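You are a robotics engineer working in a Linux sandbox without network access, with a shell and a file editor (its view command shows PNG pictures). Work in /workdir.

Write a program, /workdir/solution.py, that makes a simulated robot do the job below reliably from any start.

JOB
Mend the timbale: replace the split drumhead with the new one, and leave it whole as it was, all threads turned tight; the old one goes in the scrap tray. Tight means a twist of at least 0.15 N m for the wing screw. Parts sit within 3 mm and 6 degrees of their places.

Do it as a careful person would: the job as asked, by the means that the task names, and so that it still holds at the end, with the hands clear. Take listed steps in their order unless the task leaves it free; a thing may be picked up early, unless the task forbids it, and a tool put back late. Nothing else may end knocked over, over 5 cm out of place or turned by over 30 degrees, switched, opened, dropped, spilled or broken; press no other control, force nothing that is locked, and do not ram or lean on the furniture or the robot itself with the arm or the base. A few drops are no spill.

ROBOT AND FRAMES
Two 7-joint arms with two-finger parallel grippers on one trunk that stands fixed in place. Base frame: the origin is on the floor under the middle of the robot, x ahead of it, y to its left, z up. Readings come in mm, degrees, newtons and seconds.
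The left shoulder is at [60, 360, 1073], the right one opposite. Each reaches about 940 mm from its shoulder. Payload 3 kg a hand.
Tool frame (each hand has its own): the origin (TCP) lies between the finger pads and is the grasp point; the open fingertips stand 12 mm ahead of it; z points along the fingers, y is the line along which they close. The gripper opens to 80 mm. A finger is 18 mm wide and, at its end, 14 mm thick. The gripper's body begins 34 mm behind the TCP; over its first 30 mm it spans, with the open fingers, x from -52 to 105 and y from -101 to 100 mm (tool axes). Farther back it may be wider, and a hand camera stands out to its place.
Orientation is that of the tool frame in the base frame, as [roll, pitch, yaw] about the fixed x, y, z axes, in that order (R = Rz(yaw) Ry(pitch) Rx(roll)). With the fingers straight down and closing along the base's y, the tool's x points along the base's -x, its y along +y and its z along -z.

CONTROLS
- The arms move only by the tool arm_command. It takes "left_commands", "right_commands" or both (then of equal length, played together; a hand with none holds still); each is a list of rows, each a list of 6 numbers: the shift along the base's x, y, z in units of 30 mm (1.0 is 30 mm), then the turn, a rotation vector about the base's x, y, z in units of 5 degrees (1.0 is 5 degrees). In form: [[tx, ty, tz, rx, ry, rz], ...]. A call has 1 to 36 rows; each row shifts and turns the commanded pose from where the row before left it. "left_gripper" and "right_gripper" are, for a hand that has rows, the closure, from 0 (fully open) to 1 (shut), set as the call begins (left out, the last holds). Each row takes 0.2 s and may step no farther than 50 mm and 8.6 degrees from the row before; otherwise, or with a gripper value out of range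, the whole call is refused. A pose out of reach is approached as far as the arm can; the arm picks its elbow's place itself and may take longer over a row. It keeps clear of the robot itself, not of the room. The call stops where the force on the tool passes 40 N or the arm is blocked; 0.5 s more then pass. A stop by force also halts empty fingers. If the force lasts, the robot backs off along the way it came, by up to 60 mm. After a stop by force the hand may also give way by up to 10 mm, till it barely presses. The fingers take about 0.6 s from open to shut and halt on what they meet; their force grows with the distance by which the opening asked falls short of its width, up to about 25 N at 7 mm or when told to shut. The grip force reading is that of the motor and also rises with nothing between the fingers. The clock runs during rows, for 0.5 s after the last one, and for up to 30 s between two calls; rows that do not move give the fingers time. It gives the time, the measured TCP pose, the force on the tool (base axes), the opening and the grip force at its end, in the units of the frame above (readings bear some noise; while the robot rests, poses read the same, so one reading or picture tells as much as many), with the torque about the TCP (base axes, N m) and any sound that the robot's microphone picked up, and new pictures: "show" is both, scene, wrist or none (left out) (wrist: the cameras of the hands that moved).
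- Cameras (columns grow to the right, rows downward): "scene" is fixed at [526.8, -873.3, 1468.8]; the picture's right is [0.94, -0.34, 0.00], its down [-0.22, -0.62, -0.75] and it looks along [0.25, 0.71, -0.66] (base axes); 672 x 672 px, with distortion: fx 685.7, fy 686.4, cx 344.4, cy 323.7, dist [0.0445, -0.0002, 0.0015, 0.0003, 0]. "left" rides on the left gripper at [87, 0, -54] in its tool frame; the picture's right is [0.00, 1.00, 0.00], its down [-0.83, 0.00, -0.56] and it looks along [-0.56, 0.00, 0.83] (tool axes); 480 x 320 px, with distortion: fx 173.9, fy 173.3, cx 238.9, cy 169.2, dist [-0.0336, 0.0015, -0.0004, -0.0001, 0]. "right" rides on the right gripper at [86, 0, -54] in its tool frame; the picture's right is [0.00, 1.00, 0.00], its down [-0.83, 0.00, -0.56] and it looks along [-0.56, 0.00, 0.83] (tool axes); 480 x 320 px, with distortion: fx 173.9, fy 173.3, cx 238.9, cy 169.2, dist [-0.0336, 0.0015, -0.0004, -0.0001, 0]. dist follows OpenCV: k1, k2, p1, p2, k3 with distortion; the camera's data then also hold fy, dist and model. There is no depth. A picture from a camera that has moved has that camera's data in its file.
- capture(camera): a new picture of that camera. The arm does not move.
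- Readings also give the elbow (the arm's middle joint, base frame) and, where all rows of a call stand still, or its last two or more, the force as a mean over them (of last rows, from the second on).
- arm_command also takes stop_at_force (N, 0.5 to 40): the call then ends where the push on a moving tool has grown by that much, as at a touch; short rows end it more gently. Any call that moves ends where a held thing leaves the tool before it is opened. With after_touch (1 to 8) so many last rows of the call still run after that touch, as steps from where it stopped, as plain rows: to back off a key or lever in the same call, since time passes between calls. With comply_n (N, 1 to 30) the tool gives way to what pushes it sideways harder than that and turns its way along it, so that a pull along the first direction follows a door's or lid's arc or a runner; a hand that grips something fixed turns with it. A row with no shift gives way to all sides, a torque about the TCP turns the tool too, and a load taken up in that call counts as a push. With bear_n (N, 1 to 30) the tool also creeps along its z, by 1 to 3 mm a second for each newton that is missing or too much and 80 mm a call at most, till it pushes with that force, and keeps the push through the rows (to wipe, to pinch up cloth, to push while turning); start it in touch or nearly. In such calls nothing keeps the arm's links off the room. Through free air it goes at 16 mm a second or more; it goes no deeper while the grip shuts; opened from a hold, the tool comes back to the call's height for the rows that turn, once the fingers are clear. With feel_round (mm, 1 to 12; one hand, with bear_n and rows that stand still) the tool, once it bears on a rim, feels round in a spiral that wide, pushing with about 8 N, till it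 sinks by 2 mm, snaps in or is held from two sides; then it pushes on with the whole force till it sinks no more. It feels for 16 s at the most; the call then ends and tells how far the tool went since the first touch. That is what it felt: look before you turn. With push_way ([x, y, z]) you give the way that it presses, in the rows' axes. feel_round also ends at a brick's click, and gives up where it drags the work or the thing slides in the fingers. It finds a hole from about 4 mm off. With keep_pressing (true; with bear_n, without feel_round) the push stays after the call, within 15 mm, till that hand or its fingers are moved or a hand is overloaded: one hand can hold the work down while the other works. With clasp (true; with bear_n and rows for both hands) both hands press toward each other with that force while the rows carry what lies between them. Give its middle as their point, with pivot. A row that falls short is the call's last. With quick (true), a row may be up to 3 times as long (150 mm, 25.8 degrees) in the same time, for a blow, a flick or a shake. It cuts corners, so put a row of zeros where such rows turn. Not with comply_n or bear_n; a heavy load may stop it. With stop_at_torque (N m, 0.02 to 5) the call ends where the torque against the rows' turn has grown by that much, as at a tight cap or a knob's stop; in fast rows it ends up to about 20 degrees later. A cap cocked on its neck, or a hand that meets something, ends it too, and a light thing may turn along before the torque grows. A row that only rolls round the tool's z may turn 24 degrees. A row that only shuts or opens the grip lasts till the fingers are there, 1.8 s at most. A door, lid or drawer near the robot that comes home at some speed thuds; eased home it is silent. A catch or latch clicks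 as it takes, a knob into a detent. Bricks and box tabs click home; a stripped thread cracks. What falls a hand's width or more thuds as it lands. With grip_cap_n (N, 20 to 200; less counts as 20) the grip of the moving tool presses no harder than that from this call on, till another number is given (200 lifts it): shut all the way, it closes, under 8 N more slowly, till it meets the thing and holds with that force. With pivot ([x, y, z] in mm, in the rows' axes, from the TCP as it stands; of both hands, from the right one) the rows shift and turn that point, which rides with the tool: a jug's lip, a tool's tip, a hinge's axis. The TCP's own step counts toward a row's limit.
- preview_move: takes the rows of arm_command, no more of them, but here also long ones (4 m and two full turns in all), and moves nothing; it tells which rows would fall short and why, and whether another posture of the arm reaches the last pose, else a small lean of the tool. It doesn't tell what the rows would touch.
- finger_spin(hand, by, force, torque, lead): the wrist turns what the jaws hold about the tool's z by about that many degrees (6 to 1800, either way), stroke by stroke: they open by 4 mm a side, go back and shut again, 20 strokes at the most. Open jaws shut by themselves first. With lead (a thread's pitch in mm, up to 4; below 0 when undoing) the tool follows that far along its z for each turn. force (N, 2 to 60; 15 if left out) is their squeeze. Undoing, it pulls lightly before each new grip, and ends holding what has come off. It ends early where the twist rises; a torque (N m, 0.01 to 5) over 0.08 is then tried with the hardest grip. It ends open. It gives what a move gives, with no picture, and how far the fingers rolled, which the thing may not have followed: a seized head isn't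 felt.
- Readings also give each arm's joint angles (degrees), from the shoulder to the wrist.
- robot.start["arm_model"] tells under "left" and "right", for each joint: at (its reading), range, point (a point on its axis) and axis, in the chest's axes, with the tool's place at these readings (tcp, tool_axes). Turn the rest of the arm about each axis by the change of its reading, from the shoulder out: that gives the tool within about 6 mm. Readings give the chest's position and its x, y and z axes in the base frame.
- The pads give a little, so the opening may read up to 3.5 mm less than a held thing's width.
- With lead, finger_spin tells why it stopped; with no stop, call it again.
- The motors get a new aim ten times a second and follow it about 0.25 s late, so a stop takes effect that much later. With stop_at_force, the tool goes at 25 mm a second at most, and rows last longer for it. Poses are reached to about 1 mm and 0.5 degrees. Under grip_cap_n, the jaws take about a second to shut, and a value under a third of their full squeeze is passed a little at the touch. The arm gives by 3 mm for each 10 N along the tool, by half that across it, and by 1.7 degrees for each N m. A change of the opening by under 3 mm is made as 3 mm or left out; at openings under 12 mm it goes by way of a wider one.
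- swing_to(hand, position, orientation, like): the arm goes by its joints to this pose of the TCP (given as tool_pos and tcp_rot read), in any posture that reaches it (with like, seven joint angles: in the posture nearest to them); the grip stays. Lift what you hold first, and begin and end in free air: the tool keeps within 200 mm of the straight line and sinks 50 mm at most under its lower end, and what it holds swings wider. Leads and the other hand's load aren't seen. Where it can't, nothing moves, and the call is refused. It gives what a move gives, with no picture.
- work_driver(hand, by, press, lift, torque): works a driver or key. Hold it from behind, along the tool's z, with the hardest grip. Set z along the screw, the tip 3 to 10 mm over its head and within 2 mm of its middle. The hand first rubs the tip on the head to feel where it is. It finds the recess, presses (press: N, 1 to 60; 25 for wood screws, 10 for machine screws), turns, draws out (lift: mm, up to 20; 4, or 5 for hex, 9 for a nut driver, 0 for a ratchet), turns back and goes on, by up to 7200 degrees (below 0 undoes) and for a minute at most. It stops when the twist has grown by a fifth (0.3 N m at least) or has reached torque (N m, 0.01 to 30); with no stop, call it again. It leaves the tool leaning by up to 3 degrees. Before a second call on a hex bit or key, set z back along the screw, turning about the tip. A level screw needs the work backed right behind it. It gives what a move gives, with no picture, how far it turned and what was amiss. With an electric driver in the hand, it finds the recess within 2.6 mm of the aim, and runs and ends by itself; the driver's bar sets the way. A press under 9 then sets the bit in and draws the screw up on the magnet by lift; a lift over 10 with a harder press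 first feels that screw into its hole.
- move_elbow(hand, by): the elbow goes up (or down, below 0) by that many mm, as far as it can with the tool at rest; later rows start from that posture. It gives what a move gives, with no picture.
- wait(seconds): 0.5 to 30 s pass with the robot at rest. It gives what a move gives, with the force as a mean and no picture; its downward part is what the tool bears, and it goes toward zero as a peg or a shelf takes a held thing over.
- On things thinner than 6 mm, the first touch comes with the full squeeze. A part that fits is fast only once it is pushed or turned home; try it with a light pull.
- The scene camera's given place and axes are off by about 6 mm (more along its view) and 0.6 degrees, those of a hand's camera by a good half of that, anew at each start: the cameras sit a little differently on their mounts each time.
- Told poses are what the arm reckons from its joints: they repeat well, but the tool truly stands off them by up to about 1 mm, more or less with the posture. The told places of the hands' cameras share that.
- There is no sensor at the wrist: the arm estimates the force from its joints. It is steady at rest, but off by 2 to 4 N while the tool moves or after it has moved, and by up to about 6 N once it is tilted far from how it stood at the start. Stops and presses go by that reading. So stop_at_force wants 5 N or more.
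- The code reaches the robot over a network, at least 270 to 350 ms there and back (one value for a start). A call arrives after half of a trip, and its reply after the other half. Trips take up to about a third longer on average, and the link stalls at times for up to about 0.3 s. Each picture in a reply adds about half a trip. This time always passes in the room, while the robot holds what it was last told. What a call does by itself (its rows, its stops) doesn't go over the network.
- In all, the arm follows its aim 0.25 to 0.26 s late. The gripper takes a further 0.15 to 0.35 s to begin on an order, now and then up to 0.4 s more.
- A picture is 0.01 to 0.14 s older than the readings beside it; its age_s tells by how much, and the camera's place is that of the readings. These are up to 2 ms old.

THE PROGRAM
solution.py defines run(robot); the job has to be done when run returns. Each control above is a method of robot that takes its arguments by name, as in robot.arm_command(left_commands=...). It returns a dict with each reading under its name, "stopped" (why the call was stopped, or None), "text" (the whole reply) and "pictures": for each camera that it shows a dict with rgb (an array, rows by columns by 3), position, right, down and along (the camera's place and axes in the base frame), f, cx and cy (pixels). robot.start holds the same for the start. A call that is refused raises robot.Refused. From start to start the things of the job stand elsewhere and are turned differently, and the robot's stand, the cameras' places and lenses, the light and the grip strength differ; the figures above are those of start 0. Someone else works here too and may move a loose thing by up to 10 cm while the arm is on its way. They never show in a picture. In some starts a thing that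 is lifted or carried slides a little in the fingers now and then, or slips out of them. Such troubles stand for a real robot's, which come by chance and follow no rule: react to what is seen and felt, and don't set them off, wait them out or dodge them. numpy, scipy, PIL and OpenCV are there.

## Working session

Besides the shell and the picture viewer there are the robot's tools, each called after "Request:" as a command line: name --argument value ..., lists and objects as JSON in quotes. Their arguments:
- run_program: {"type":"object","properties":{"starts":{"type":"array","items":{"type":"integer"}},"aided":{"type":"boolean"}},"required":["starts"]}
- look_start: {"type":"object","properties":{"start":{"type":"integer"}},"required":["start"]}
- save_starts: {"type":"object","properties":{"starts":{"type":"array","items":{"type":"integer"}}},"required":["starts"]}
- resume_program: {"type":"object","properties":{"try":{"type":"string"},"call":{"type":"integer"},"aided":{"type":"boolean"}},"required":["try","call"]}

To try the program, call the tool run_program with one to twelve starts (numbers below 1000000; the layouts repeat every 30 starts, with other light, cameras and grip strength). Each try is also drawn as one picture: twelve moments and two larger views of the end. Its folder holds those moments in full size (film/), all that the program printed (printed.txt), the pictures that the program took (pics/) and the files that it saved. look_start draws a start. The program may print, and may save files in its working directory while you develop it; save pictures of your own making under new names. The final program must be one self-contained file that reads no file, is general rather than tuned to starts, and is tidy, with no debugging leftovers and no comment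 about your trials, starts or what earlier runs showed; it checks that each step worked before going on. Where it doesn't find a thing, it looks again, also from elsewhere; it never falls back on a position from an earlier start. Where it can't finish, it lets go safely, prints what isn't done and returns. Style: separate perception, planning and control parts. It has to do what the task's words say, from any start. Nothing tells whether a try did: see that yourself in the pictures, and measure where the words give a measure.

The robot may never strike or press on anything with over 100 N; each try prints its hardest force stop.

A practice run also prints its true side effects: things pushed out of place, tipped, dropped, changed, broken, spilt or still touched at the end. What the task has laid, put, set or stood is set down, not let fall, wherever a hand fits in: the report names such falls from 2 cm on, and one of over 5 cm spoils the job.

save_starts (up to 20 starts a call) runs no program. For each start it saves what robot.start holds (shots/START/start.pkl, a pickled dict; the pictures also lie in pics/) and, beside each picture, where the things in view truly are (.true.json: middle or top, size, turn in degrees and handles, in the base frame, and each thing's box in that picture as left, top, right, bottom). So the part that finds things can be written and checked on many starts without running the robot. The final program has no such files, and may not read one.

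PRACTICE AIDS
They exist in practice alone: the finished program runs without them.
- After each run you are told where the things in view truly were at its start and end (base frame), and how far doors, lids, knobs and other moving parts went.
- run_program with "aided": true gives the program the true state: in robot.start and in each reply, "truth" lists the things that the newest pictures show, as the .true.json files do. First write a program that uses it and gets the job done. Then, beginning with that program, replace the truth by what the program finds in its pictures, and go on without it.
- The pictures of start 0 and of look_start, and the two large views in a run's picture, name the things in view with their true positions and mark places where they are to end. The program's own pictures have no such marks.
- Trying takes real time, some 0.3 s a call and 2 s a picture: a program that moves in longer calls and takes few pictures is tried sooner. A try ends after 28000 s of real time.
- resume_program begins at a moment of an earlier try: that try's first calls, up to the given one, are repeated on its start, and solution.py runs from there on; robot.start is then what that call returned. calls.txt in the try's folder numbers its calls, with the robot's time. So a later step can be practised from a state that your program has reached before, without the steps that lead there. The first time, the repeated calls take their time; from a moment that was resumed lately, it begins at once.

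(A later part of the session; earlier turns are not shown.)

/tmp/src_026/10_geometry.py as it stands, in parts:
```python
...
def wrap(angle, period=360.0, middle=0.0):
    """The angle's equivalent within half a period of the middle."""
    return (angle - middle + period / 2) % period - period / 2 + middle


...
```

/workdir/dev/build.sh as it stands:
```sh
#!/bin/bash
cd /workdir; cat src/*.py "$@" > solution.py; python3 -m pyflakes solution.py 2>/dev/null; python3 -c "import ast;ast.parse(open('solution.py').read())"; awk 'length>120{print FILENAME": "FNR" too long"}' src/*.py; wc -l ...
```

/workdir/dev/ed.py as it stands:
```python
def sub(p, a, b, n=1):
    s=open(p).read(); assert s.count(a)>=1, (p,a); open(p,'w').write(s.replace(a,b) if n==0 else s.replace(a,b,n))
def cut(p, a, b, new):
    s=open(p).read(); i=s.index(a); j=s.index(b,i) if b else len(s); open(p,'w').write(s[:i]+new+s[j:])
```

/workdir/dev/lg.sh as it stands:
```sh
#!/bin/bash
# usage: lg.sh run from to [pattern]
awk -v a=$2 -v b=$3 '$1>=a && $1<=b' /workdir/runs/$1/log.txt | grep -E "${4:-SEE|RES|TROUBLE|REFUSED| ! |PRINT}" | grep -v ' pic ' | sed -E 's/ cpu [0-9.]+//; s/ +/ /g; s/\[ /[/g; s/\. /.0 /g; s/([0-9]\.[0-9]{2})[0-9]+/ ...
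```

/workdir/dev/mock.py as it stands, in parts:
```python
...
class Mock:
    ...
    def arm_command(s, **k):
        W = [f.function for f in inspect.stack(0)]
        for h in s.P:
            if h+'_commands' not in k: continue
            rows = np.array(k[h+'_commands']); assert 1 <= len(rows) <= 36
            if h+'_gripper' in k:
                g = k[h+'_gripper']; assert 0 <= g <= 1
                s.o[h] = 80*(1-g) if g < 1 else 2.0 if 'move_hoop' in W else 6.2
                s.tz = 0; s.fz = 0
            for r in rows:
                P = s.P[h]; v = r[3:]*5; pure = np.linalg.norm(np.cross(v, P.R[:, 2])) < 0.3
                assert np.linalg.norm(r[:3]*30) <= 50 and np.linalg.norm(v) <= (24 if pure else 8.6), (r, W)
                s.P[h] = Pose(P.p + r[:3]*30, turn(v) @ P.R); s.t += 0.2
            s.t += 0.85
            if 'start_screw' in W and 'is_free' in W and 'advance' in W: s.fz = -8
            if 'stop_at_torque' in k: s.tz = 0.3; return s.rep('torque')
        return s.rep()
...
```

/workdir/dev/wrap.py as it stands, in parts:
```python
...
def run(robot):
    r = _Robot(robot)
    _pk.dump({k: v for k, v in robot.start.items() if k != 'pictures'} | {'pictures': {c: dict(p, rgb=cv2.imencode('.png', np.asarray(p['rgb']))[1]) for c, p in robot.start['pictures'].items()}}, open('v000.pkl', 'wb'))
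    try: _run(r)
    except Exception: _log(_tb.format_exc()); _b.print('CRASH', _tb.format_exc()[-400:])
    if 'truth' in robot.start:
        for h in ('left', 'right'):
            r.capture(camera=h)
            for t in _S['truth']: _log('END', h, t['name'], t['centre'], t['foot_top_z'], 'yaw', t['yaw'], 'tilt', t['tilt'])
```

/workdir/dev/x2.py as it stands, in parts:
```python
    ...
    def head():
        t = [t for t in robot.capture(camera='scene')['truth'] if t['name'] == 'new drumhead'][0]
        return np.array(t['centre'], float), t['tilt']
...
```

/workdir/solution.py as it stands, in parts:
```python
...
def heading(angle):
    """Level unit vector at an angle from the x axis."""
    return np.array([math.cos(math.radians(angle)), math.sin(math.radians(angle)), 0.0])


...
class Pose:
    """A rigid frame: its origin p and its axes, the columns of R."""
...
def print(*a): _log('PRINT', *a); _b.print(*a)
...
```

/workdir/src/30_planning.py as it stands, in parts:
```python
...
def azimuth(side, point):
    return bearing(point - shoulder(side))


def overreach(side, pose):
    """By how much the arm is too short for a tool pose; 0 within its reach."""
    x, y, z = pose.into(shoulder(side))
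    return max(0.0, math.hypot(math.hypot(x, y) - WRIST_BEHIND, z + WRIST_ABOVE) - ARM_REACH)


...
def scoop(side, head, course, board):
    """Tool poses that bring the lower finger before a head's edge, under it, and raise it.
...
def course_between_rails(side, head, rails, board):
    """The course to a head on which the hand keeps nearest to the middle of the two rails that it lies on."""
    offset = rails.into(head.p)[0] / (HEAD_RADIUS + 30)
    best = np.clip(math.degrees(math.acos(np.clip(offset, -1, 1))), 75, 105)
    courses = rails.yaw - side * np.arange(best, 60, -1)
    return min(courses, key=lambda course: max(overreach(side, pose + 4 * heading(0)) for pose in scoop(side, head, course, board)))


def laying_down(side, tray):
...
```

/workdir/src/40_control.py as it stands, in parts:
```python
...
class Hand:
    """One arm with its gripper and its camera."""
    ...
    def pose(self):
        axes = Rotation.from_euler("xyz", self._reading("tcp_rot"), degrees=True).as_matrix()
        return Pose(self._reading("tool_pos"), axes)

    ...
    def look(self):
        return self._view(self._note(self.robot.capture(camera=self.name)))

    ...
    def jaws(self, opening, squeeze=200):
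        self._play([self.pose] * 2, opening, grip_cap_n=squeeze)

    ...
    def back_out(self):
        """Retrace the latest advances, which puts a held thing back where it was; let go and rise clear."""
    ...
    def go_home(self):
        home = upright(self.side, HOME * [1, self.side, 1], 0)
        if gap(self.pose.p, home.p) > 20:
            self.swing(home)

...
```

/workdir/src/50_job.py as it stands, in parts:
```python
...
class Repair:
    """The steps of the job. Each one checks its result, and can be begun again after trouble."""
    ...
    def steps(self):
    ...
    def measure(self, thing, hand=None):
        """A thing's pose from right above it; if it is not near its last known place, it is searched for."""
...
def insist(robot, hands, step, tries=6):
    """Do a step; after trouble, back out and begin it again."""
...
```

```bash
cd /workdir && python3 - <<'EOF'
exec(open('dev/ed.py').read())
P='src/30_planning.py'
sub(P,'''    courses = rails.yaw - side * np.arange(best, 60, -1)
    return min(courses, key=lambda course: max(overreach(side, pose + 4 * heading(0)) for pose in scoop(side, head, course, board)))
''','''    courses = rails.yaw - side * np.arange(best, 60, -1)
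    farther = head + 3 * heading(azimuth(side, head.p))
    return min(courses, key=lambda course: max(overreach(side, pose) for pose in scoop(side, farther, course, board)))
''')
sub('dev/mock.py',"'move_hoop' in W","'lift_hoop' in W")
sub('dev/mock.py',"if 'start_screw' in W and","if ('start_screw' in W or 'tighten_screw' in W) and")
EOF
dev/build.sh; python3 dev/mock.py; cat > /tmp/t.py <<'EOF'
exec(open('/workdir/solution.py').read())
for y0 in (-130,-80,-30,20,70):
    for dx in (0,10,-10,30):
        r=Pose([825,y0+320,779]); h=r+np.array([dx,0,0])
        c=course_between_rails(1,h,r,749); print(y0,dx,c,[round(overreach(1,p),1) for p in scoop(1,h,c,749)])
EOF
python3 /tmp/t.py; dev/lg.sh 021_start20 255 330 . | cut -c1-200 | head -70
```

```text
1410 solution.py
The timbale is mended.
623 1348.4000000001072
-130 0 -90.0 [0.0, 0.0, 0.0]
-130 10 -84.96758650449817 [0.0, 0.0, 0.0]
-130 -10 -93.03241349550184 [0.0, 0.0, 0.0]
-130 30 -75.0 [0.0, 0.0, 0.0]
-80 0 -89.0 [0.0, 0.0, 0.0]
-80 10 -84.96758650449817 [0.0, 0.0, 0.0]
-80 -10 -91.03241349550184 [0.0, 0.0, 0.0]
-80 30 -75.0 [0.0, 0.0, 0.0]
-30 0 -86.0 [0.0, 0.0, 0.0]
-30 10 -83.96758650449817 [0.0, 0.0, 0.0]
-30 -10 -88.03241349550184 [0.0, 0.0, 0.0]
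-30 30 -75.0 [0.0, 0.0, 0.0]
20 0 -83.0 [0.0, 0.0, 0.0]
20 10 -80.96758650449817 [0.0, 0.0, 0.0]
20 -10 -85.03241349550184 [0.0, 0.0, 0.0]
20 30 -75.0 [0.0, 0.0, 0.0]
70 0 -79.0 [0.0, 0.0, 0.0]
70 10 -76.96758650449817 [0.0, 0.0, 0.0]
70 -10 -81.03241349550184 [0.0, 0.0, 0.0]
70 30 -74.0 [0.0, 0.0, 0.0]
 255 693.6 .0 swing>rise>move r [819.4,-454.0,1018.2] [179.9,0.1,-179.9] o 79.8 F [-0.9,3.0,0.6] Tz 0.0 q [-7 46 0 58 0 76 -7] DR [0.4 -0.2 1.2]
 256 697.3 .0 hand_for>go_home>swing r [449.9,-420.2,1050.1] [179.9,0.1,-180.0] o 79.8 F [1.4,-0.3,0.1] Tz -0.04 q [-8 -26 -1 148 0 57 -8] DR [0.1 0.2 -0.1]
 257 701.4 .0 measure>survey>move l [709.7,-127.9,945.7] [-177.0,3.8,180.0] o 80.0 F [-1.0,1.3,-0.6] Tz -0.07 q [30 61 15 44 -14 72 41] DR [-0.9 -1.2 -2.0 ]
 259 705.0 .0 measure>survey>move l [707.4,-130.2,943.2] [176.0,3.0,91.4] o 80.0 F [-1.7,-0.1,0.2] Tz 0.05 q [26 62 25 44 -23 72 -44] DR [0.0 -0.4 -1.2]
 261 708.8 .0 measure>survey>move l [709.4,-128.3,944.5] [176.9,-3.4,5.5] o 80.0 F [-1.2,0.2,-0.4] Tz -0.04 q [24 65 33 42 -31 75 -129] DR [-1.0 -1.6 -1.6]
 262 708.8 SEE locate_shell [705.3 -124.5 839.1] yaw -4.5 tilt 0.0 err [0.3 -0.5 0.1] dyaw -0.5 | true [705.0 -124.0 839.] tilt 0 top 839.0
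 263 716.6 .0 measure>survey>move l [823.8,187.3,902.6] [-179.9,0.1,-179.9] o 80.0 F [-2.0,0.5,0.3] Tz 0.07 q [8 56 9 56 -8 68 16] DR [-1.6 0.5 -0.5]
 264 716.6 SEE locate_head [824.5 190.0 779.2] yaw -0.0 tilt 0.6 err [-0.5 0.0 0.6] dyaw 0.0 | true [825.0 190.0 778.6] tilt 0 top 790.0
 265 719.7 .0 swing>rise>move l [823.7,188.5,1019.7] [180.0,0.1,179.9] o 80.0 F [-1.0,0.1,-0.5] Tz 0.06 q [9 54 9 44 -7 82 15] DR [-1.5 -0.7 -0.2]
 266 722.4 .0 seat_new_head>pick_head>swing l [803.9,295.0,1020.4] [-122.8,-0.2,-168.9] o 80.0 F [0.2,0.6,0.4] Tz 0.03 q [-11 39 7 80 58 70 -21] DR [0.1 0.3 -0.4]
 267 724.7 .0 seat_new_head>pick_head>advance l [804.2,295.1,851.7] [-122.7,0.2,-169.1] o 80.0 F [0.2,1.1,1.5] Tz 0.14 q [-12 54 8 78 60 62 -33] DR [-0.1 0.6 0.4]
 268 726.5 .0 seat_new_head>pick_head>advance l [807.5,276.2,812.4] [-122.8,0.2,-169.1] o 80.0 F [0.9,1.7,3.1] Tz 0.03 q [-10 59 9 75 61 60 -34] DR [0.2 0.1 0.5]
 269 726.5 SEE locate_head [824.7 191.1 778.0 ] yaw -0.0 tilt 0.1 err [-0.3 1.1 -0.6] dyaw 0.0 | true [825.0 190.0 778.6] tilt 0 top 790.0
 270 729.4 .0 seat_new_head>pick_head>advance l [812.1,255.1,811.2] [-123.0,-0.4,-169.1] o 80.0 F [-0.3,1.2,-0.1] Tz 0.17 q [-9 60 10 73 61 59 -32] DR [0.4 -0.0 0.4]
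 271 730.7 .0 seat_new_head>pick_head>advance l [812.0,255.6,816.9] [-122.8,0.1,-168.5] o 80.0 F [0.6,1.4,-0.6] Tz 0.04 q [-9 59 10 74 61 58 -33] DR [0.7 -0.7 0.0 ]
 272 732.8 .0 seat_new_head>pick_head>advance l [810.3,266.8,834.7] [-108.3,0.3,-168.9] o 80.0 F [1.3,0.3,0.2] Tz 0.08 q [-16 62 16 72 67 67 -39] DR [0.2 -0.0 -0.5]
 273 734.7 .0 seat_new_head>pick_head>jaws l [810.2,266.8,835.1] [-108.3,0.3,-169.3] o 0.0 F [0.6,1.0,1.4] Tz 0.1 q [-16 62 16 72 67 67 -39] DR [0.3 -0.0 -0.9]
 273 734.7 TROUBLE the fingers do not hold a drumhead by its ring seat_new_head>pick_head>_trouble
 274 736.5 .0 back_out>jaws l [810.2,266.8,835.1] [-108.3,0.3,-169.3] o 79.7 F [0.5,1.1,1.1] Tz 0.12 q [-16 62 16 72 67 67 -39] DR [0.3 -0.0 -0.9]
 275 738.8 .0 back_out l [811.6,255.4,817.0] [-122.7,0.1,-168.2] o 79.7 F [-0.2,1.4,2.3] Tz 0.14 q [-8 58 9 75 63 58 -33] DR [0.7 0.2 -1.0 ]
 276 740.1 .0 back_out l [812.2,254.8,811.0] [-122.9,-0.5,-169.2] o 79.7 F [-0.4,1.7,1.4] Tz 0.18 q [-8 60 8 73 62 59 -32] DR [0.6 0.5 -0.8]
 277 742.2 .0 back_out l [808.0,276.6,811.6] [-123.1,0.1,-169.2] o 79.7 F [0.1,-0.1,1.1] Tz 0.05 q [-9 59 8 74 61 60 -34] DR [0.1 0.1 0.0 ]
 278 745.1 .0 back_out l [803.7,295.4,852.0] [-122.8,0.4,-169.2] o 79.7 F [0.4,1.0,0.3] Tz 0.09 q [-11 54 8 78 61 62 -33] DR [0.6 -0.2 -0.3]
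 279 748.4 .0 back_out l [803.2,295.0,1019.2] [-122.5,-0.4,-169.0] o 79.7 F [1.3,1.1,0.3] Tz -0.07 q [-12 39 8 80 58 69 -21] DR [1.3 -0.2 0.9]
 280 751.4 .0 measure>go_home>swing l [449.8,419.8,1050.1] [-180.0,0.1,179.8] o 79.7 F [0.4,-0.3,-0.6] Tz 0.07 q [-10 -26 1 148 0 57 -9] DR [0.2 0.2 -0.1]
 281 755.6 .0 measure>survey>move l [705.9,-123.6,944.3] [-178.1,2.5,-179.7] o 79.7 F [-1.3,1.0,-0.2] Tz 0.03 q [30 61 16 43 -15 74 42] DR [-0.4 -0.7 -0.3]
 283 759.5 .0 measure>survey>move l [705.7,-125.5,944.4] [177.4,2.2,91.8] o 79.7 F [-1.4,0.2,0.6] Tz -0.04 q [26 63 26 43 -24 75 -44] DR [-0.8 0.3 -0.7]
 285 763.3 .0 measure>survey>move l [705.6,-124.1,945.0] [177.8,-2.3,5.2] o 79.7 F [-0.9,0.2,0.3] Tz -0.02 q [23 64 34 43 -31 76 -129] DR [-1.1 -0.1 -1.6]
 286 763.3 SEE locate_shell [705.0 -124.6 839.1] yaw -4.4 tilt 0.0 err [-0.0 -0.6 0.1] dyaw -0.4 | true [705.0 -124.0 839.] tilt 0 top 839.0
 287 770.7 .0 measure>survey>move l [824.6,190.9,902.6] [-179.8,-0.1,-179.8] o 79.7 F [-0.5,0.0,-1.0] Tz -0.1 q [8 57 8 56 -7 68 15] DR [-1.2 -0.9 0.0 ]
 288 770.7 SEE locate_head [815.8 174.2 782.3] yaw 0.0 tilt 3.6 err [-1.2 0.2 -0.3] dyaw 0.0 | true [817.0 174.0 782.6] tilt 3 top 799.0
 289 773.5 .0 swing>rise>move l [824.9,190.3,1019.7] [179.7,0.5,180.0] o 79.7 F [-0.8,-0.7,-0.5] Tz -0.05 q [9 53 8 45 -7 82 15] DR [-1.5 -0.3 0.3]
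 290 776.0 .0 seat_new_head>pick_head>swing l [794.9,281.8,1019.9] [-120.3,0.0,-168.9] o 79.7 F [-0.2,0.7,1.5] Tz 0.11 q [-21 38 21 84 53 64 -21] DR [0.1 -0.4 0.1]
 291 778.3 .0 seat_new_head>pick_head>advance l [795.2,280.3,858.2] [-120.3,0.0,-169.0] o 79.7 F [-0.3,0.9,1.6] Tz 0.12 q [-20 54 21 82 54 57 -32] DR [-0.1 0.7 -0.5]
 292 780.1 .0 seat_new_head>pick_head>advance l [798.8,268.3,827.4] [-121.6,-0.4,-168.7] o 77.8 F [-8.7,9.7,26.3] Tz 0.15 q [-18 57 20 79 54 55 -32] DR [-0.1 -5.8 -10.4]
 292 780.1 TROUBLE the left hand cannot reach its goal seat_new_head>pick_head>advance>_check_arrival>_trouble
 293 782.8 .0 back_out l [795.1,274.2,846.8] [-119.1,0.4,-169.0] o 79.7 F [-0.8,1.4,0.4] Tz 0.08 q [-20 55 22 81 55 56 -34] DR [-0.0 0.3 1.0 ]
 293 782.8 TROUBLE the left hand cannot reach its goal back_out>_check_arrival>_trouble
 294 786.1 .0 back_out l [794.7,280.9,1020.0] [-120.3,0.0,-169.3] o 79.7 F [0.1,1.6,0.1] Tz 0.16 q [-22 39 22 84 53 64 -21] DR [0.2 1.2 0.9]
 295 789.0 .0 measure>go_home>swing l [449.4,420.0,1050.3] [-179.8,0.1,-179.9] o 79.7 F [0.1,1.0,0.1] Tz -0.11 q [-8 -26 0 148 0 58 -9] DR [0.6 0.0 -0.3]
 296 793.9 .0 measure>survey>move l [706.6,-122.9,945.0] [-178.0,2.7,179.9] o 79.7 F [-1.2,0.9,-0.5] Tz 0.0 q [30 61 16 44 -14 73 41] DR [-1.0 -1.7 -1.2]
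 298 798.6 .0 measure>survey>move l [705.3,-125.8,943.9] [177.1,2.2,91.9] o 79.7 F [-0.6,-0.2,0.2] Tz -0.03 q [26 62 25 44 -23 74 -44] DR [-1.3 -0.4 -1.1]
 300 802.3 .0 measure>survey>move l [704.4,-125.6,944.3] [177.5,-2.6,4.7] o 79.7 F [-1.2,1.1,0.0] Tz 0.01 q [23 64 34 44 -31 75 -129] DR [-0.8 0.6 -1.3]
 301 802.3 SEE locate_shell [705.3 -124.6 839.1] yaw -4.5 tilt 0.0 err [0.3 -0.6 0.1] dyaw -0.5 | true [705.0 -124.0 839.] tilt 0 top 839.0
 302 809.5 .0 measure>survey>move l [816.7,173.6,906.0] [-179.6,0.0,-179.4] o 79.7 F [-1.4,-1.5,0.0] Tz 0.08 q [9 55 9 58 -8 67 17] DR [-1.7 1.2 0.0 ]
 303 809.5 SEE locate_head [815.7 174.1 782.2] yaw 0.0 tilt 3.8 err [-1.3 0.1 -0.5] dyaw 0.0 | true [817.0 174.0 782.6] tilt 3 top 799.0
 304 812.3 .0 swing>rise>move l [817.4,174.2,1019.6] [179.9,0.2,-179.6] o 79.7 F [-1.5,0.3,0.0] Tz -0.03 q [10 52 9 47 -7 81 16] DR [-2.4 0.6 0.4]
 305 814.9 .0 seat_new_head>pick_head>swing l [794.3,281.5,1020.5] [-120.3,0.0,-168.9] o 79.7 F [1.1,0.4,1.2] Tz 0.02 q [-22 38 22 84 53 64 -21] DR [0.7 -0.2 -0.5]
 306 817.3 .0 seat_new_head>pick_head>advance l [795.7,281.7,856.7] [-120.5,0.0,-169.0] o 79.7 F [0.2,1.6,1.6] Tz 0.04 q [-20 54 21 82 54 57 -32] DR [-0.0 -0.6 0.4]
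 307 819.0 .0 seat_new_head>pick_head>advance l [798.9,268.4,828.3] [-121.2,-0.4,-168.8] o 77.9 F [-7.4,10.3,24.6] Tz 0.09 q [-18 58 21 79 54 55 -32] DR [-0.1 -7.3 -10.3]
 307 819.0 TROUBLE the left hand cannot reach its goal seat_new_head>pick_head>advance>_check_arrival>_trouble
 308 821.6 .0 back_out l [795.9,275.2,845.9] [-119.2,0.5,-169.3] o 79.7 F [-0.2,0.4,-0.3] Tz 0.15 q [-20 56 22 81 54 57 -34] DR [-0.3 -0.8 0.5]
 308 821.6 TROUBLE the left hand cannot reach its goal back_out>_check_arrival>_trouble
 309 824.9 .0 back_out l [794.5,281.0,1020.5] [-120.3,0.0,-169.0] o 79.7 F [0.2,1.7,-0.4] Tz 0.05 q [-22 38 22 84 53 64 -21] DR [-0.5 -0.3 0.5]
 310 827.9 .0 measure>go_home>swing l [449.5,419.9,1050.0] [179.9,0.1,-179.9] o 79.7 F [0.0,-0.2,-0.5] Tz -0.06 q [-9 -26 0 148 0 57 -9] DR [0.5 0.1 0.0 ]
 311 832.1 .0 measure>survey>move l [705.8,-123.7,945.2] [-178.0,2.6,179.9] o 79.7 F [-2.1,1.4,0.1] Tz 0.06 q [30 61 16 44 -14 73 41] DR [-0.0 -0.8 -1.1]
 313 835.7 .0 measure>survey>move l [705.7,-125.6,944.5] [177.5,2.5,91.8] o 79.7 F [-1.0,0.6,-0.1] Tz 0.0 q [26 62 25 44 -23 74 -44] DR [-0.4 0.2 -1.6]
 315 839.5 .0 measure>survey>move l [705.9,-123.8,943.3] [177.6,-2.7,5.2] o 79.7 F [-1.2,0.0,0.1] Tz -0.03 q [23 64 34 44 -31 75 -129] DR [-1.0 -0.6 -0.8]
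 316 839.5 SEE locate_shell [705.4 -124.6 839.1] yaw -4.5 tilt 0.0 err [0.4 -0.6 0.1] dyaw -0.5 | true [705.0 -124.0 839.] tilt 0 top 839.0
 317 846.5 .0 measure>survey>move l [815.2,172.8,908.5] [-179.7,0.0,-179.9] o 79.7 F [-0.4,-1.0,-0.7] Tz -0.06 q [9 55 9 59 -8 67 17] DR [-0.5 0.6 -2.1]
 318 846.5 SEE locate_head [816.0 173.9 782.6] yaw 0.0 tilt 3.8 err [-1.0 -0.1 -0.0 ] dyaw 0.0 | true [817.0 174.0 782.6] tilt 3 top 799.0
 319 849.5 .0 swing>rise>move l [815.5,172.8,1019.7] [179.7,-0.2,179.8] o 79.7 F [-2.2,0.6,-0.7] Tz 0.03 q [10 52 9 47 -7 82 16] DR [-0.8 0.6 -1.8]
 320 852.1 .0 seat_new_head>pick_head>swing l [794.9,281.2,1020.4] [-120.1,0.1,-169.1] o 79.7 F [-0.3,1.2,1.5] Tz 0.02 q [-21 38 21 84 54 64 -21] DR [0.3 0.1 -0.4]
 321 854.4 .0 seat_new_head>pick_head>advance l [794.7,280.6,857.4] [-120.1,0.0,-168.9] o 79.7 F [0.5,0.2,1.3] Tz 0.21 q [-20 54 20 82 55 57 -32] DR [0.8 0.8 0.2]
 322 856.1 .0 seat_new_head>pick_head>advance l [799.3,268.6,827.4] [-121.4,-0.2,-168.7] o 78.2 F [-6.8,10.5,21.8] Tz 0.2 q [-18 57 20 79 54 55 -32] DR [0.5 -6.1 -9.3]
 322 856.1 TROUBLE the left hand cannot reach its goal seat_new_head>pick_head>advance>_check_arrival>_trouble
 323 858.9 .0 back_out l [794.9,274.1,847.8] [-119.0,0.2,-169.0] o 79.7 F [-0.2,1.3,-1.0] Tz 0.12 q [-20 55 21 81 55 57 -34] DR [0.3 0.4 0.3]
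 323 858.9 TROUBLE the left hand cannot reach its goal back_out>_check_arrival>_trouble
 324 862.3 .0 back_out l [794.9,281.7,1020.4] [-120.1,0.0,-169.3] o 79.7 F [-0.1,1.3,0.4] Tz 0.1 q [-22 39 22 84 53 64 -21] DR [0.3 -0.1 0.3]
 324 862.3 PRINT Stopped because the left hand cannot reach its goal.0 Not done: put the new head on the shell; put the hoop back on; start the screws in their threads; t
```

```bash
cd /workdir && cat > dev/res_body.py <<'EOF'

_old_view = Hand._view
Hand._view = lambda s, r: _old_view(s, r) if s.name in (r.get('pictures') or {}) else None
def run(robot):
    repair = Repair(robot)
    for hand in repair.hands:
        hand.readings.pop('stopped', None)
        hand.asked_opening = 0 if hand.opening < 12 else hand.opening
    repair.board = 749.0
    repair.hoop.pose = Pose([651, Y0 + 285, 779]) if PARKED else Pose([710, Y0, 832])
    repair.shell.pose = Pose([710, Y0, 839]) if PARKED else None
    repair.old_head.pose = Pose([710, Y0, 830])
    repair.new_head.pose = Pose([825, Y0 + 320, 779]); repair.rails = Pose(repair.new_head.pose.p)
    repair.tray.pose = Pose([820, Y0 - 325, 771]); repair.rack.pose = Pose([645, Y0 + 285, 779])
    if FIRST > 1: repair.to_undo = {}
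    PRE(repair)
    for hand in repair.hands:
        hand.back_out(); hand.go_home(); hand.jaws(80); hand.look(); hand.look()
    repair.measure(repair.hoop)
    for name, step in repair.steps()[FIRST:LAST]:
        try: insist(robot, repair.hands, step, TRIES)
        except (Trouble, robot.Refused) as t: print('FAILED', name, t); break
    else: print('OK')
    for hand in repair.hands: hand.go_home()
EOF
cat > dev/res.sh <<'EOF'
#!/bin/bash
# res.sh Y0 FIRST LAST PARKED [TRIES] [PRE code]
cd /workdir
printf "\nY0, FIRST, LAST, PARKED, TRIES = $1, $2, $3, $4, ${5:-4}\ndef PRE(repair):\n    ${6:-pass}\n" > /tmp/res_head.py
dev/build.sh /tmp/res_head.py dev/res_body.py dev/wrap.py
EOF
chmod +x dev/res.sh; sed -i "s/for c, p in robot.start\['pictures'\].items()}}/for c, p in (robot.start.get('pictures') or {}).items()}}/" dev/wrap.py
dev/lg.sh 021_start26 150 222 . | cut -c1-150 | tail -48; dev/lg.sh 021_start26 0 20 SEE | cut -c1-130
```

```text
 176 483.2 .0 _go_back>_roll>roll r [778.8,-101.8,870.7] [-180.0,0.4,154.0] o 35.5 F [-0.9,-0.1,0.1] Tz -0.22 q [12 53 11 67 -11 60 51] DR [1.1 -1.4 -
 177 486.5 .0 spin>_roll>roll r [778.9,-101.6,870.7] [-180.0,-0.5,-24.5] o 7.2 F [0.5,-0.8,2.8] Tz -0.14 q [-4 60 38 66 -37 65 -120] DR [1.1 -1.7 -1.9
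 178 489.5 .0 _go_back>_roll>roll r [778.8,-101.8,869.9] [-179.9,0.2,154.0] o 36.2 F [-0.5,1.4,0.6] Tz 0.02 q [12 54 12 67 -11 60 51] DR [1.3 -1.8 -1.
 179 493.1 .0 spin>_roll>roll r [779.1,-101.7,870.2] [-180.0,0.2,-24.3] o 8.8 F [-0.5,0.1,0.1] Tz -0.03 q [-4 61 39 65 -37 66 -121] DR [1.2 -2.0 -1.0 
 180 496.2 .0 _go_back>_roll>roll r [779.2,-102.3,870.1] [-179.8,-0.3,153.7] o 35.5 F [-0.5,-0.8,0.0] Tz -0.07 q [13 54 11 66 -10 61 50] DR [1.0 -1.6 
 181 499.9 .0 spin>_roll>roll r [778.1,-101.7,871.0] [179.9,0.0,-24.8] o 9.5 F [1.7,2.9,0.5] Tz -0.2 q [-4 60 39 66 -37 66 -120] DR [1.9 -1.8 -1.2]
 182 503.4 .0 _go_back>_roll>roll r [779.4,-102.5,869.9] [179.7,0.3,154.0] o 36.5 F [0.9,-0.4,-0.2] Tz -0.12 q [11 54 13 67 -12 60 51] DR [1.4 -1.3 -0
 183 506.7 .0 spin>_roll>roll r [778.8,-101.7,870.9] [-179.7,-0.3,-24.2] o 9.2 F [0.5,0.1,0.6] Tz -0.35 q [-5 60 40 66 -38 66 -120] DR [1.6 -1.5 -1.0 
 184 509.7 .0 _go_back>_roll>roll r [779.4,-102.7,870.6] [179.9,0.0,153.7] o 36.0 F [-0.4,-0.4,-0.3] Tz -0.15 q [12 54 12 67 -11 60 51] DR [1.2 -0.7 -
 185 513.4 .0 spin>_roll>roll r [778.7,-101.7,870.6] [179.8,0.1,-24.2] o 8.5 F [-0.3,-0.1,0.8] Tz -0.22 q [-4 61 41 65 -38 67 -120] DR [1.5 -0.9 -1.2]
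 186 516.5 .0 _go_back>_roll>roll r [778.7,-101.3,869.7] [-179.8,0.2,154.2] o 36.5 F [0.4,0.3,-0.5] Tz -0.21 q [12 54 12 67 -12 61 51] DR [1.8 -1.5 -0
 187 519.9 .0 spin>_roll>roll r [779.6,-102.3,871.6] [-180.0,-0.1,-24.7] o 9.0 F [-0.5,-2.3,1.8] Tz -0.48 q [-4 60 39 65 -37 66 -120] DR [1.2 -1.1 -1.
 188 523.4 .0 _go_back>_roll>roll r [778.9,-102.5,870.2] [179.7,-0.1,154.1] o 36.0 F [-1.5,1.1,-0.3] Tz -0.18 q [11 54 13 67 -12 60 51] DR [1.2 -0.5 -
 189 527.3 .0 spin>_roll>roll r [779.4,-102.1,869.7] [-179.6,0.0,-24.9] o 9.0 F [-0.5,0.4,-1.4] Tz -0.09 q [-4 61 40 66 -38 66 -120] DR [0.8 -0.4 -0.4
 190 530.4 .0 _go_back>_roll>roll r [779.0,-101.4,871.7] [179.8,0.0,154.1] o 36.0 F [0.5,0.0,0.2] Tz -0.03 q [11 54 14 67 -12 61 51] DR [0.8 -0.9 -1.6
 191 534.0 .0 spin>_roll>roll r [778.2,-102.2,869.7] [179.9,0.1,-24.3] o 8.2 F [0.8,1.3,-0.5] Tz -0.21 q [-4 61 40 65 -38 66 -120] DR [1.6 -0.6 -0.8]
 192 537.6 .0 _go_back>_roll>roll r [780.2,-101.8,871.1] [-180.0,-0.2,154.0] o 36.2 F [-0.2,-0.1,1.7] Tz -0.11 q [12 54 13 66 -11 61 51] DR [0.4 -0.7 
 193 541.5 .0 spin>_roll>roll r [777.5,-101.6,870.0] [180.0,-0.1,-24.2] o 8.5 F [0.7,-0.2,1.4] Tz -0.04 q [-5 61 41 66 -39 66 -120] DR [1.8 -1.0 -0.9]
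 194 543.0 .0 is_free>_grip>jaws r [777.9,-102.0,870.1] [-180.0,0.0,-24.7] o 6.5 F [-0.3,-0.7,2.3] Tz -0.05 q [-5 61 41 66 -39 66 -120] DR [1.4 -0.6 -
 195 544.4 .0 undo_screws>is_free>load r [777.8,-102.0,870.1] [-180.0,0.0,-24.7] o 6.5 F [-0.2,-0.6,2.3] Tz -0.05 q [-5 61 41 66 -39 66 -120] DR [1.5 
 195 544.4 RES load (-2.3,-0.05)
 196 546.0 .0 undo_screws>is_free>advance r [779.1,-100.9,874.9] [-180.0,0.0,-25.2] o 6.5 F [-0.4,0.1,1.5] Tz -0.17 q [-5 61 41 65 -38 67 -119] DR [1.
 197 547.4 .0 undo_screws>is_free>load r [779.1,-100.8,874.9] [-180.0,0.0,-25.2] o 6.5 F [-0.4,0.0,1.6] Tz -0.16 q [-5 61 41 65 -38 67 -119] DR [1.4 -
 197 547.4 RES load (-1.6,-0.16)
 198 549.0 .0 undo_screws>is_free>move r [779.5,-102.4,871.1] [-179.9,0.0,-25.2] o 6.2 F [0.7,0.8,0.3] Tz -0.16 q [-5 61 41 65 -39 66 -119] DR [0.9 -1
 198 549.0 RES is_free True
 199 550.6 .0 undo_screws>leave>jaws r [779.3,-102.8,870.5] [-179.9,0.0,-25.7] o 36.2 F [0.2,-0.2,1.1] Tz -0.09 q [-5 61 41 65 -38 66 -119] DR [1.1 -0
 200 552.0 .0 undo_screws>leave>move r [779.3,-103.3,909.8] [-179.9,0.0,-25.7] o 36.2 F [0.0,-1.8,-1.1] Tz -0.1 q [-5 58 42 65 -37 70 -119] DR [1.1 -0
 201 553.6 .0 swing>rise>move r [779.9,-102.9,1020.6] [-179.8,0.0,-25.7] o 36.2 F [-0.6,-1.8,-1.4] Tz -0.15 q [-3 53 43 56 -33 81 -122] DR [0.5 -0.7 -
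 202 557.4 .0 hand_for>go_home>swing r [449.7,-420.4,1050.4] [179.9,0.1,-180.0] o 36.2 F [0.9,-1.6,0.9] Tz -0.01 q [-9 -26 0 148 0 58 -9] DR [0.3 0.4 
 203 559.9 .0 measure>survey>move l [644.6,252.7,908.3] [179.9,0.0,-179.9] o 80.0 F [0.1,-2.0,0.6] Tz -0.16 q [3 20 8 117 -4 43 13] DR [-0.5 0.3 0.3]
 204 559.9 SEE locate_rack [645.2 254.4 778.9] yaw 0.0 tilt 0.0 
 205 562.9 .0 measure>survey>move l [709.7,-29.9,943.6] [179.8,0.1,-179.9] o 80.0 F [0.9,-1.0,0.0] Tz -0.14 q [24 47 10 68 -9 66 35] DR [-0.1 -0.7 0.6
 207 566.9 .0 measure>survey>move l [710.3,-31.7,944.0] [-179.8,-0.2,91.8] o 80.0 F [0.0,0.8,0.7] Tz -0.13 q [16 50 24 66 -19 69 -49] DR [-0.3 0.1 0.5
 209 570.5 .0 measure>survey>move l [710.1,-30.1,943.6] [-179.8,-0.1,4.9] o 80.0 F [0.8,0.0,0.1] Tz -0.15 q [8 53 38 66 -32 71 -130] DR [-0.3 -0.6 0.8
 210 570.5 SEE locate_hoop [710.4 -31.3 831.5] yaw -0.6 tilt 0.2 err [0.4 -0.3 -0.8] dyaw -0.6 | true [710.0 -31.0 832.3] tilt 0 top 853.0
 211 578.8 .0 park_hoop>move_hoop>move l [724.8,49.6,914.6] [180.0,0.4,170.8] o 24.0 F [2.1,-1.8,2.3] Tz -0.04 q [16 43 12 79 -10 59 21] DR [-1.1 -1.6
 212 580.3 .0 park_hoop>move_hoop>advance l [724.1,48.8,874.7] [-179.8,0.0,170.0] o 24.0 F [-0.6,-1.8,-0.1] Tz 0.02 q [16 46 12 79 -10 55 20] DR [-1.3
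 213 582.0 .0 park_hoop>move_hoop>advance l [724.0,48.0,854.6] [-179.8,-0.1,170.5] o 24.0 F [-1.2,-0.2,0.7] Tz 0.03 q [16 48 12 79 -10 54 21] DR [-1.3
 214 583.5 .0 park_hoop>move_hoop>jaws l [724.0,48.1,854.9] [-179.8,0.0,170.5] o 2.0 F [-1.4,0.2,0.5] Tz 0.01 q [16 48 12 79 -10 54 21] DR [-1.3 -1.2 
 215 585.7 .0 park_hoop>move_hoop>advance l [723.3,48.1,878.0] [-180.0,-0.3,170.6] o 2.8 F [1.8,-3.1,-6.6] Tz -0.22 q [16 46 12 79 -10 56 21] DR [-0.7
 216 588.4 .0 move_hoop>carry>advance l [724.6,49.5,940.2] [-179.6,0.2,170.3] o 2.0 F [1.7,-0.2,-1.7] Tz -0.25 q [16 41 12 78 -9 61 20] DR [-1.4 -1.4 
 217 592.4 .0 move_hoop>carry>advance l [663.6,334.0,940.3] [-178.6,-0.1,171.0] o 2.0 F [1.9,-1.8,-1.3] Tz -0.12 q [-6 19 9 114 -2 48 -6] DR [-1.1 -1.
 218 596.0 .0 move_hoop>carry>advance l [664.4,335.2,824.5] [-178.6,-0.2,171.0] o 2.0 F [0.6,-3.4,-3.7] Tz -0.27 q [-5 31 7 115 -4 35 -5] DR [-1.7 -1.
 219 599.3 .0 park_hoop>move_hoop>advance l [664.4,333.6,805.3] [-178.7,0.0,171.0] o 2.0 F [-0.9,0.2,6.3] Tz -0.18 q [-4 33 6 114 -4 33 -4] DR [-2.2 -
 220 601.1 .0 park_hoop>move_hoop>jaws l [664.7,333.7,805.3] [-178.7,-0.2,171.0] o 24.0 F [0.2,-0.6,1.1] Tz -0.03 q [-4 34 6 114 -4 33 -4] DR [-2.5 -1
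 221 603.0 .0 park_hoop>move_hoop>move l [663.3,333.7,859.5] [-178.7,0.3,171.0] o 24.0 F [0.6,2.0,-1.2] Tz -0.27 q [-5 27 7 116 -3 38 -5] DR [-2.0 -0.
 222 605.0 .0 measure>survey>move l [651.2,254.4,891.7] [179.9,0.4,179.8] o 80.0 F [-1.6,0.1,-0.5] Tz -0.2 q [4 23 7 116 -4 41 13] DR [-2.0 -0.6 0.5]
 6 8.7 SEE find_hoop [708.4 -31.4 830.8] yaw 0.1 tilt 1.2 err [-1.6 -1.4 -1.5] dyaw 0.1 | true [710.0 -30.0 832.3] tilt 0 top 854.
 13 29.1 SEE locate_hoop [710.1 -30.9 831.9] yaw 0.3 tilt 0.3 err [0.1 -0.9 -0.4] dyaw 0.3 | true [710.0 -30.0 832.3] tilt 0 top 8
 19 41.8 SEE find_head [821.8 287.2 779.5] yaw 0.0 tilt 1.4 err [-3.2 -2.8 0.9] dyaw 0.0 | true [825.0 290.0 778.6] tilt 0 top 790
 19 41.8 SEE find_tray [822.4 -357.7 770.9] yaw 0.5 tilt 0.0 err [2.4 -2.7 -0.1] dyaw 0.5 | true [820.0 -355.0 771.] tilt 0 top 77
 19 41.8 SEE find_rack [644.1 253.7 778.9] yaw 0.0 tilt 0.0 
```

```bash
cd /workdir && dev/res.sh -30 2 3 False
```

```text
1503 solution.py
```

Request:
resume_program --try "021_start26" --call 200 --aided true

```text
start 26: the program ran to its end; ended at 652 s after 45 calls; force stops 0; side effects: none; picture: runs/027_start26/film.png
truly, at the start (base frame, mm): new drumhead middle [825.0, 290.0, 784.0], turned -90.0 degrees; drum hoop middle [710.0, -30.0, 843.0], turned -90.0 degrees; wing screw middle [780.0, -100.0, 834.0], turned -90.0 degrees; wing screw middle [780.0, 40.0, 834.0], turned -90.0 degrees; wing screw middle [640.0, 40.0, 835.0], turned -90.0 degrees; wing screw middle [640.0, -100.0, 835.0], turned -90.0 degrees; split drumhead middle [710.0, -30.0, 836.0], turned -90.0 degrees; scrap tray top [820.0, -355.0, 753.0], turned -90.0 degrees; timbale shell middle [710.0, -30.0, 794.0], turned -90.0 degrees
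truly, at the end (base frame, mm): new drumhead middle [825.0, 290.0, 784.0], turned -90.0 degrees; drum hoop middle [651.0, 254.0, 790.0], turned -91.0 degrees; wing screw middle [720.0, 182.0, 786.0], turned 163.0 degrees; wing screw middle [722.0, 322.0, 787.0], turned 179.0 degrees; wing screw middle [581.0, 323.0, 787.0], turned -173.0 degrees; wing screw middle [579.0, 184.0, 786.0], turned 153.0 degrees; split drumhead middle [708.0, -17.0, 835.0], turned -91.0 degrees; scrap tray top [820.0, -355.0, 753.0], turned -90.0 degrees; blue synth lead middle [736.0, 555.0, 742.0]
OK
```

```bash
cd /workdir && W=190 dev/lg.sh 027_start26 14 45 . | head -40
```

```text
 14 576.0 SEE locate_hoop [709.8 -31.9 832.2] yaw 0.0 tilt 0.2 err [-0.2 -0.9 -0.1] dyaw 0.0 | true [710.0 -31.0 832.3] tilt 0 top 853.0
 15 581.5 .0 swing>rise>move r [710.3,-30.2,1019.9] [-179.7,0.0,-5.0] o 79.8 F [-0.3,-1.9,0.5] Tz -0.06 q [-3 44 45 73 -30 74 -134] DR [-0.1 0.7 0.1]
 16 585.5 .0 hand_for>go_home>swing r [449.6,-419.7,1050.5] [-179.8,0.1,-179.9] o 79.8 F [-0.4,-2.6,-0.1] Tz 0.0 q [-9 -26 0 148 0 57 -9] DR [0.4 -0.3 -0.5]
 17 588.0 .0 measure>survey>move l [645.2,254.4,908.4] [179.8,-0.2,180.0] o 80.0 F [0.1,-1.1,0.9] Tz -0.01 q [3 20 8 117 -4 43 13] DR [-645.2 -254.4 -908.4]
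 18 588.0 SEE locate_rack [644.5 254.6 779.0 ] yaw -0.4 tilt 0.0 
 19 591.4 .0 measure>survey>move l [709.4,-31.5,943.9] [-179.9,0.3,-179.8] o 80.0 F [-0.6,1.8,0.7] Tz 0.11 q [24 47 10 68 -8 66 35] DR [-709.4 31.5 -943.9]
 21 595.7 .0 measure>survey>move l [710.0,-31.3,944.9] [-179.7,-0.1,91.6] o 80.0 F [1.2,-2.5,0.8] Tz -0.08 q [16 49 24 66 -19 68 -49] DR [-710.0 31.3 -944.9]
 23 599.5 .0 measure>survey>move l [709.7,-32.2,943.4] [179.7,0.3,5.1] o 80.0 F [2.0,-1.1,1.0] Tz -0.15 q [8 53 38 66 -31 71 -130] DR [-709.7 32.2 -943.4]
 24 599.5 SEE locate_hoop [710.3 -31.3 831.8] yaw -0.5 tilt 0.3 err [0.3 -0.3 -0.5] dyaw -0.5 | true [710.0 -31.0 832.3] tilt 0 top 853.0
 25 608.6 .0 park_hoop>lift_hoop>move l [724.4,46.3,916.1] [179.8,-0.2,170.8] o 24.0 F [0.6,-1.1,-1.0] Tz -0.04 q [16 44 12 78 -10 60 21] DR [-724.4 -46.3 -916.1]
 26 610.0 .0 park_hoop>lift_hoop>advance l [724.1,49.0,876.0] [-180.0,0.3,170.7] o 24.0 F [1.4,1.7,1.0] Tz -0.07 q [16 46 12 80 -10 55 21] DR [-724.1 -49.0 -876.0 ]
 27 611.9 .0 park_hoop>lift_hoop>advance l [723.3,49.4,855.2] [180.0,0.3,170.2] o 24.0 F [-1.0,-1.6,-0.2] Tz 0.01 q [17 48 11 80 -10 53 21] DR [-723.3 -49.4 -855.2]
 28 613.4 .0 park_hoop>lift_hoop>jaws l [723.6,48.6,855.4] [179.6,0.3,170.3] o 2.0 F [0.2,-1.7,0.2] Tz 0.07 q [17 48 11 80 -11 53 21] DR [-723.6 -48.6 -855.4]
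 29 615.7 .0 lift_hoop>feel>advance l [722.7,47.8,879.7] [179.4,0.1,170.4] o 2.5 F [2.9,-3.4,-4.4] Tz -0.04 q [17 46 11 79 -10 56 21] DR [-722.7 -47.8 -879.7]
 30 617.6 .0 set_hoop_down>carry>advance l [722.3,46.8,940.1] [179.5,-0.1,170.1] o 5.0 F [-2.5,-3.6,-5.7] Tz -0.26 q [17 41 12 78 -9 62 20] DR [-722.3 -46.8 -940.1]
 31 621.5 .0 set_hoop_down>carry>advance l [664.3,337.1,940.1] [-178.6,0.1,170.9] o 2.0 F [0.4,-1.0,-2.1] Tz -0.17 q [-6 19 8 114 -2 47 -6] DR [-664.3 -337.1 -940.1]
 32 624.1 .0 set_hoop_down>carry>advance l [664.1,334.1,825.1] [-178.5,0.2,170.9] o 2.0 F [-0.4,1.5,-2.1] Tz -0.06 q [-4 31 7 115 -3 34 -5] DR [-664.1 -334.1 -825.1]
 33 627.3 .0 set_hoop_down>feel>advance l [664.2,334.5,806.1] [-178.7,-0.2,170.4] o 2.0 F [-1.0,-1.2,8.3] Tz -0.02 q [-4 33 6 114 -4 33 -5] DR [-664.2 -334.5 -806.1]
 34 629.2 .0 park_hoop>set_hoop_down>jaws l [664.2,334.7,806.3] [-178.8,-0.2,170.4] o 24.0 F [-0.2,-0.6,1.8] Tz -0.02 q [-4 33 6 114 -4 33 -5] DR [-664.2 -334.7 -806.3]
 35 631.2 .0 park_hoop>set_hoop_down>move l [663.8,333.7,862.2] [-178.8,-0.2,170.4] o 24.0 F [-0.8,-0.1,-1.7] Tz -0.19 q [-4 27 7 115 -3 39 -5] DR [-663.8 -333.7 -862.2]
 36 633.1 .0 measure>survey>move l [650.3,255.5,891.4] [180.0,0.2,180.0] o 80.0 F [2.0,-0.5,-0.1] Tz -0.2 q [4 22 6 117 -4 41 13] DR [-650.3 -255.5 -891.4]
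 38 636.9 .0 measure>survey>move l [650.7,253.8,891.3] [180.0,-0.3,92.0] o 80.0 F [0.1,0.1,-0.9] Tz -0.4 q [-10 24 20 116 -13 42 -69] DR [-650.7 -253.8 -891.3]
 40 640.6 .0 measure>survey>move l [650.7,254.4,890.7] [-179.8,0.3,4.8] o 80.0 F [-0.3,0.5,0.3] Tz -0.21 q [-24 28 35 115 -23 44 -150] DR [-650.7 -254.4 -890.7]
 41 640.6 SEE locate_hoop [651.4 254.4 778.0 ] yaw -1.0 tilt 0.4 err [0.4 0.4 -1.3] dyaw 0.0 | true [651.0 254.0 779.3] tilt 0 top 800.0
 41 640.6 PRINT OK
 42 646.6 .0 swing>rise>move l [650.4,254.6,1020.2] [-179.9,0.0,5.0] o 80.0 F [-0.5,0.2,0.4] Tz -0.11 q [-28 15 41 111 -12 58 -157] DR [-650.4 -254.6 -1020.2]
 43 651.1 .0 go_home>swing l [450.3,419.8,1050.4] [-179.8,0.0,-179.9] o 80.0 F [1.1,-2.4,1.5] Tz -0.12 q [-9 -26 0 148 0 58 -9] DR [-0.3 0.2 -0.4]
 44 651.1 END left new drumhead [825.0,290.0,784.0] [779.0,790.0] yaw -90.0 tilt 0
 44 651.1 END left drum hoop [651.0,254.0,790.0] [779.0,800.0] yaw -91.0 tilt 0
 44 651.1 END left wing screw [720.0,182.0,786.0] [754.0,819.0] yaw 163.0 tilt 43
 44 651.1 END left wing screw [722.0,322.0,787.0] [753.0,820.0] yaw 179.0 tilt 40
 44 651.1 END left wing screw [581.0,323.0,787.0] [751.0,823.0] yaw -173.0 tilt 42
 44 651.1 END left wing screw [579.0,184.0,786.0] [749.0,823.0] yaw 153.0 tilt 41
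 44 651.1 END left split drumhead [708.0,-17.0,835.0] [830.0,841.0] yaw -91.0 tilt 0
 45 651.1 END right new drumhead [825.0,290.0,784.0] [779.0,790.0] yaw -90.0 tilt 0
 45 651.1 END right drum hoop [651.0,254.0,790.0] [779.0,800.0] yaw -91.0 tilt 0
 45 651.1 END right wing screw [720.0,182.0,786.0] [754.0,819.0] yaw 163.0 tilt 43
 45 651.1 END right wing screw [722.0,322.0,787.0] [753.0,820.0] yaw 179.0 tilt 40
 45 651.1 END right wing screw [581.0,323.0,787.0] [751.0,823.0] yaw -173.0 tilt 42
 45 651.1 END right wing screw [579.0,184.0,786.0] [749.0,823.0] yaw 153.0 tilt 41
```

```bash
cd /workdir && for d in runs/0{18,19,20,21}_*; do echo -n "$(basename $d): "; grep -E "move_hoop>(jaws|advance|carry)" $d/log.txt | grep -v TROUBLE | sed -E 's/.*move_hoop>([a-z]+).* o ([0-9.]+) F \[[^,]*,[^,]*, *([-0-9.]+)\].*/\1 \2 \3/' | awk '$2<20{printf "%s%s(%s) ", ($1=="jaws"?"| ":""), $2, $3}'; echo; done
```

```text
018_start0: | 2.0(1.4) 2.0(-6.1) 2.0(-3.7) 2.0(-2.5) 2.0(-1.3) 2.0(-3.0) 
018_start3: | 1.9(-0.8) 1.9(-3.5) 1.9(-2.2) 1.9(-3.9) 1.9(-2.1) 1.9(1.1) 
018_start9: | 1.9(0.1) 1.9(-5.0) 1.9(-3.8) 1.9(-3.5) 1.9(-2.2) 1.9(-0.8) 
019_start0: | 2.0(0.1) 2.0(-3.9) 2.0(-2.8) 2.0(-3.3) 2.0(-1.3) 2.0(0.0) | 2.0(1.1) 2.0(-4.3) 2.0(-3.3) 2.0(-2.7) 2.0(-3.5) 2.0(-1.8) 
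019_start1: | 1.8(2.8) 2.1(-4.3) 2.1(-4.2) 2.1(-2.3) 2.1(-1.9) 2.1(-0.7) | 1.8(1.4) 1.8(-2.9) 1.8(-2.9) 1.8(-2.0) 1.8(-0.4) 1.8(0.5) 
019_start21: | 1.8(2.0) 1.8(-3.9) 1.8(-4.1) 1.8(-2.6) 1.8(-2.0) 1.8(-0.3) | 1.9(-1.2) 1.9(-2.6) 1.9(-3.5) 1.9(-3.3) 1.9(-1.7) 1.9(0.5) 
019_start3: | 1.9(-0.6) 1.9(-4.2) 1.9(-3.7) 1.9(-4.3) 1.9(-3.7) 1.9(-3.3) | 1.9(0.2) 1.9(-3.3) 1.9(-5.1) 1.9(-2.9) 1.9(-3.7) 1.9(-2.8) 
019_start5: | 1.8(1.6) 1.8(-3.5) 1.8(-2.9) 1.8(-2.8) 1.8(-0.8) 1.8(2.9) | 1.8(0.3) 1.8(-4.2) 1.8(-3.9) 1.8(-1.3) 1.8(-1.0) 1.8(1.8) 
019_start9: | 1.9(-0.4) 1.9(-4.2) 1.9(-3.4) 1.9(-3.2) 1.9(-2.8) 1.9(-1.8) 
020_start0: 
020_start1: 
020_start21: 
020_start3: 
020_start5: 
020_start9: 
021_start19: | 2.0(0.9) 2.0(-3.4) 2.0(-3.7) 2.1(-3.2) 2.1(-2.9) 2.0(-2.9) | 2.0(1.0) 2.0(-2.9) 2.0(-4.5) 2.1(-3.7) 2.1(-2.9) 2.0(-1.8) 
021_start20: | 1.8(0.8) 2.2(-5.2) 1.9(-2.1) 1.9(-2.1) 1.9(-2.8) 1.8(7.7) 
021_start22: | 1.9(0.6) 1.9(-4.0) 1.9(-3.8) 1.9(-3.1) 1.9(-1.8) 1.9(-1.6) | 1.9(-1.3) 1.9(-3.9) 1.9(-3.1) 1.9(-3.6) 1.9(-2.1) 1.9(-1.2) 
021_start23: | 1.8(2.2) 3.0(-8.0) 1.8(-4.2) 1.8(-2.7) 1.8(-3.9) 1.8(-1.9) | 1.8(-1.2) 1.8(-5.3) 1.8(-4.4) 1.8(-3.7) 1.8(-1.0) 1.8(-3.5) 
021_start24: | 1.9(5.6) 1.9(0.1) 1.9(-0.1) 1.9(-0.9) 1.9(1.3) 1.9(4.4) | 1.9(4.5) 1.9(-0.2) 1.9(-0.2) 1.9(-0.6) 1.9(0.4) 1.9(0.1) 
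021_start25: | 1.9(3.0) 2.9(-5.5) 1.9(-3.5) 1.9(-2.9) 1.9(-3.7) 1.9(-2.0) | 1.9(-0.3) 1.9(-3.4) 1.9(-3.3) 1.9(-2.2) 1.9(-1.3) 3.1(14.2) 
021_start26: | 2.0(0.5) 2.8(-6.6) 2.0(-1.7) 2.0(-1.3) 2.0(-3.7) 2.0(6.3) | 3.0(2.9) 3.0(-2.0) 3.0(-1.9) 3.0(-2.1) 3.0(-2.2) 3.0(-0.8) | 2.5(0.9) 2.5(-3.3) 2.5(-5.7) 2.5(-2.6) 2.5(-2.2) 2.5(3.7) 
021_start27: | 1.8(0.9) 0.0(-1.2) | 1.8(0.1) 2.0(-2.9) 2.0(-4.5) 2.0(-2.0) 1.8(-3.1) 1.8(-0.1) | 1.8(1.8) 1.8(-3.0) 1.8(-5.2) 1.8(-2.0) 1.8(-2.1) 1.8(-0.3) 
021_start28: | 2.0(2.1) 2.0(-3.4) 2.0(-3.4) 2.0(-1.8) 2.0(0.0) 2.0(0.3) 
021_start29: | 1.9(-0.9) 2.1(-2.3) 2.1(-2.6) 2.1(-2.1) 2.1(-1.6) 2.1(-0.1) | 1.9(1.7) 2.1(-3.5) 2.1(-2.8) 2.1(-1.6) 2.1(-1.5) 1.9(0.4) 
```

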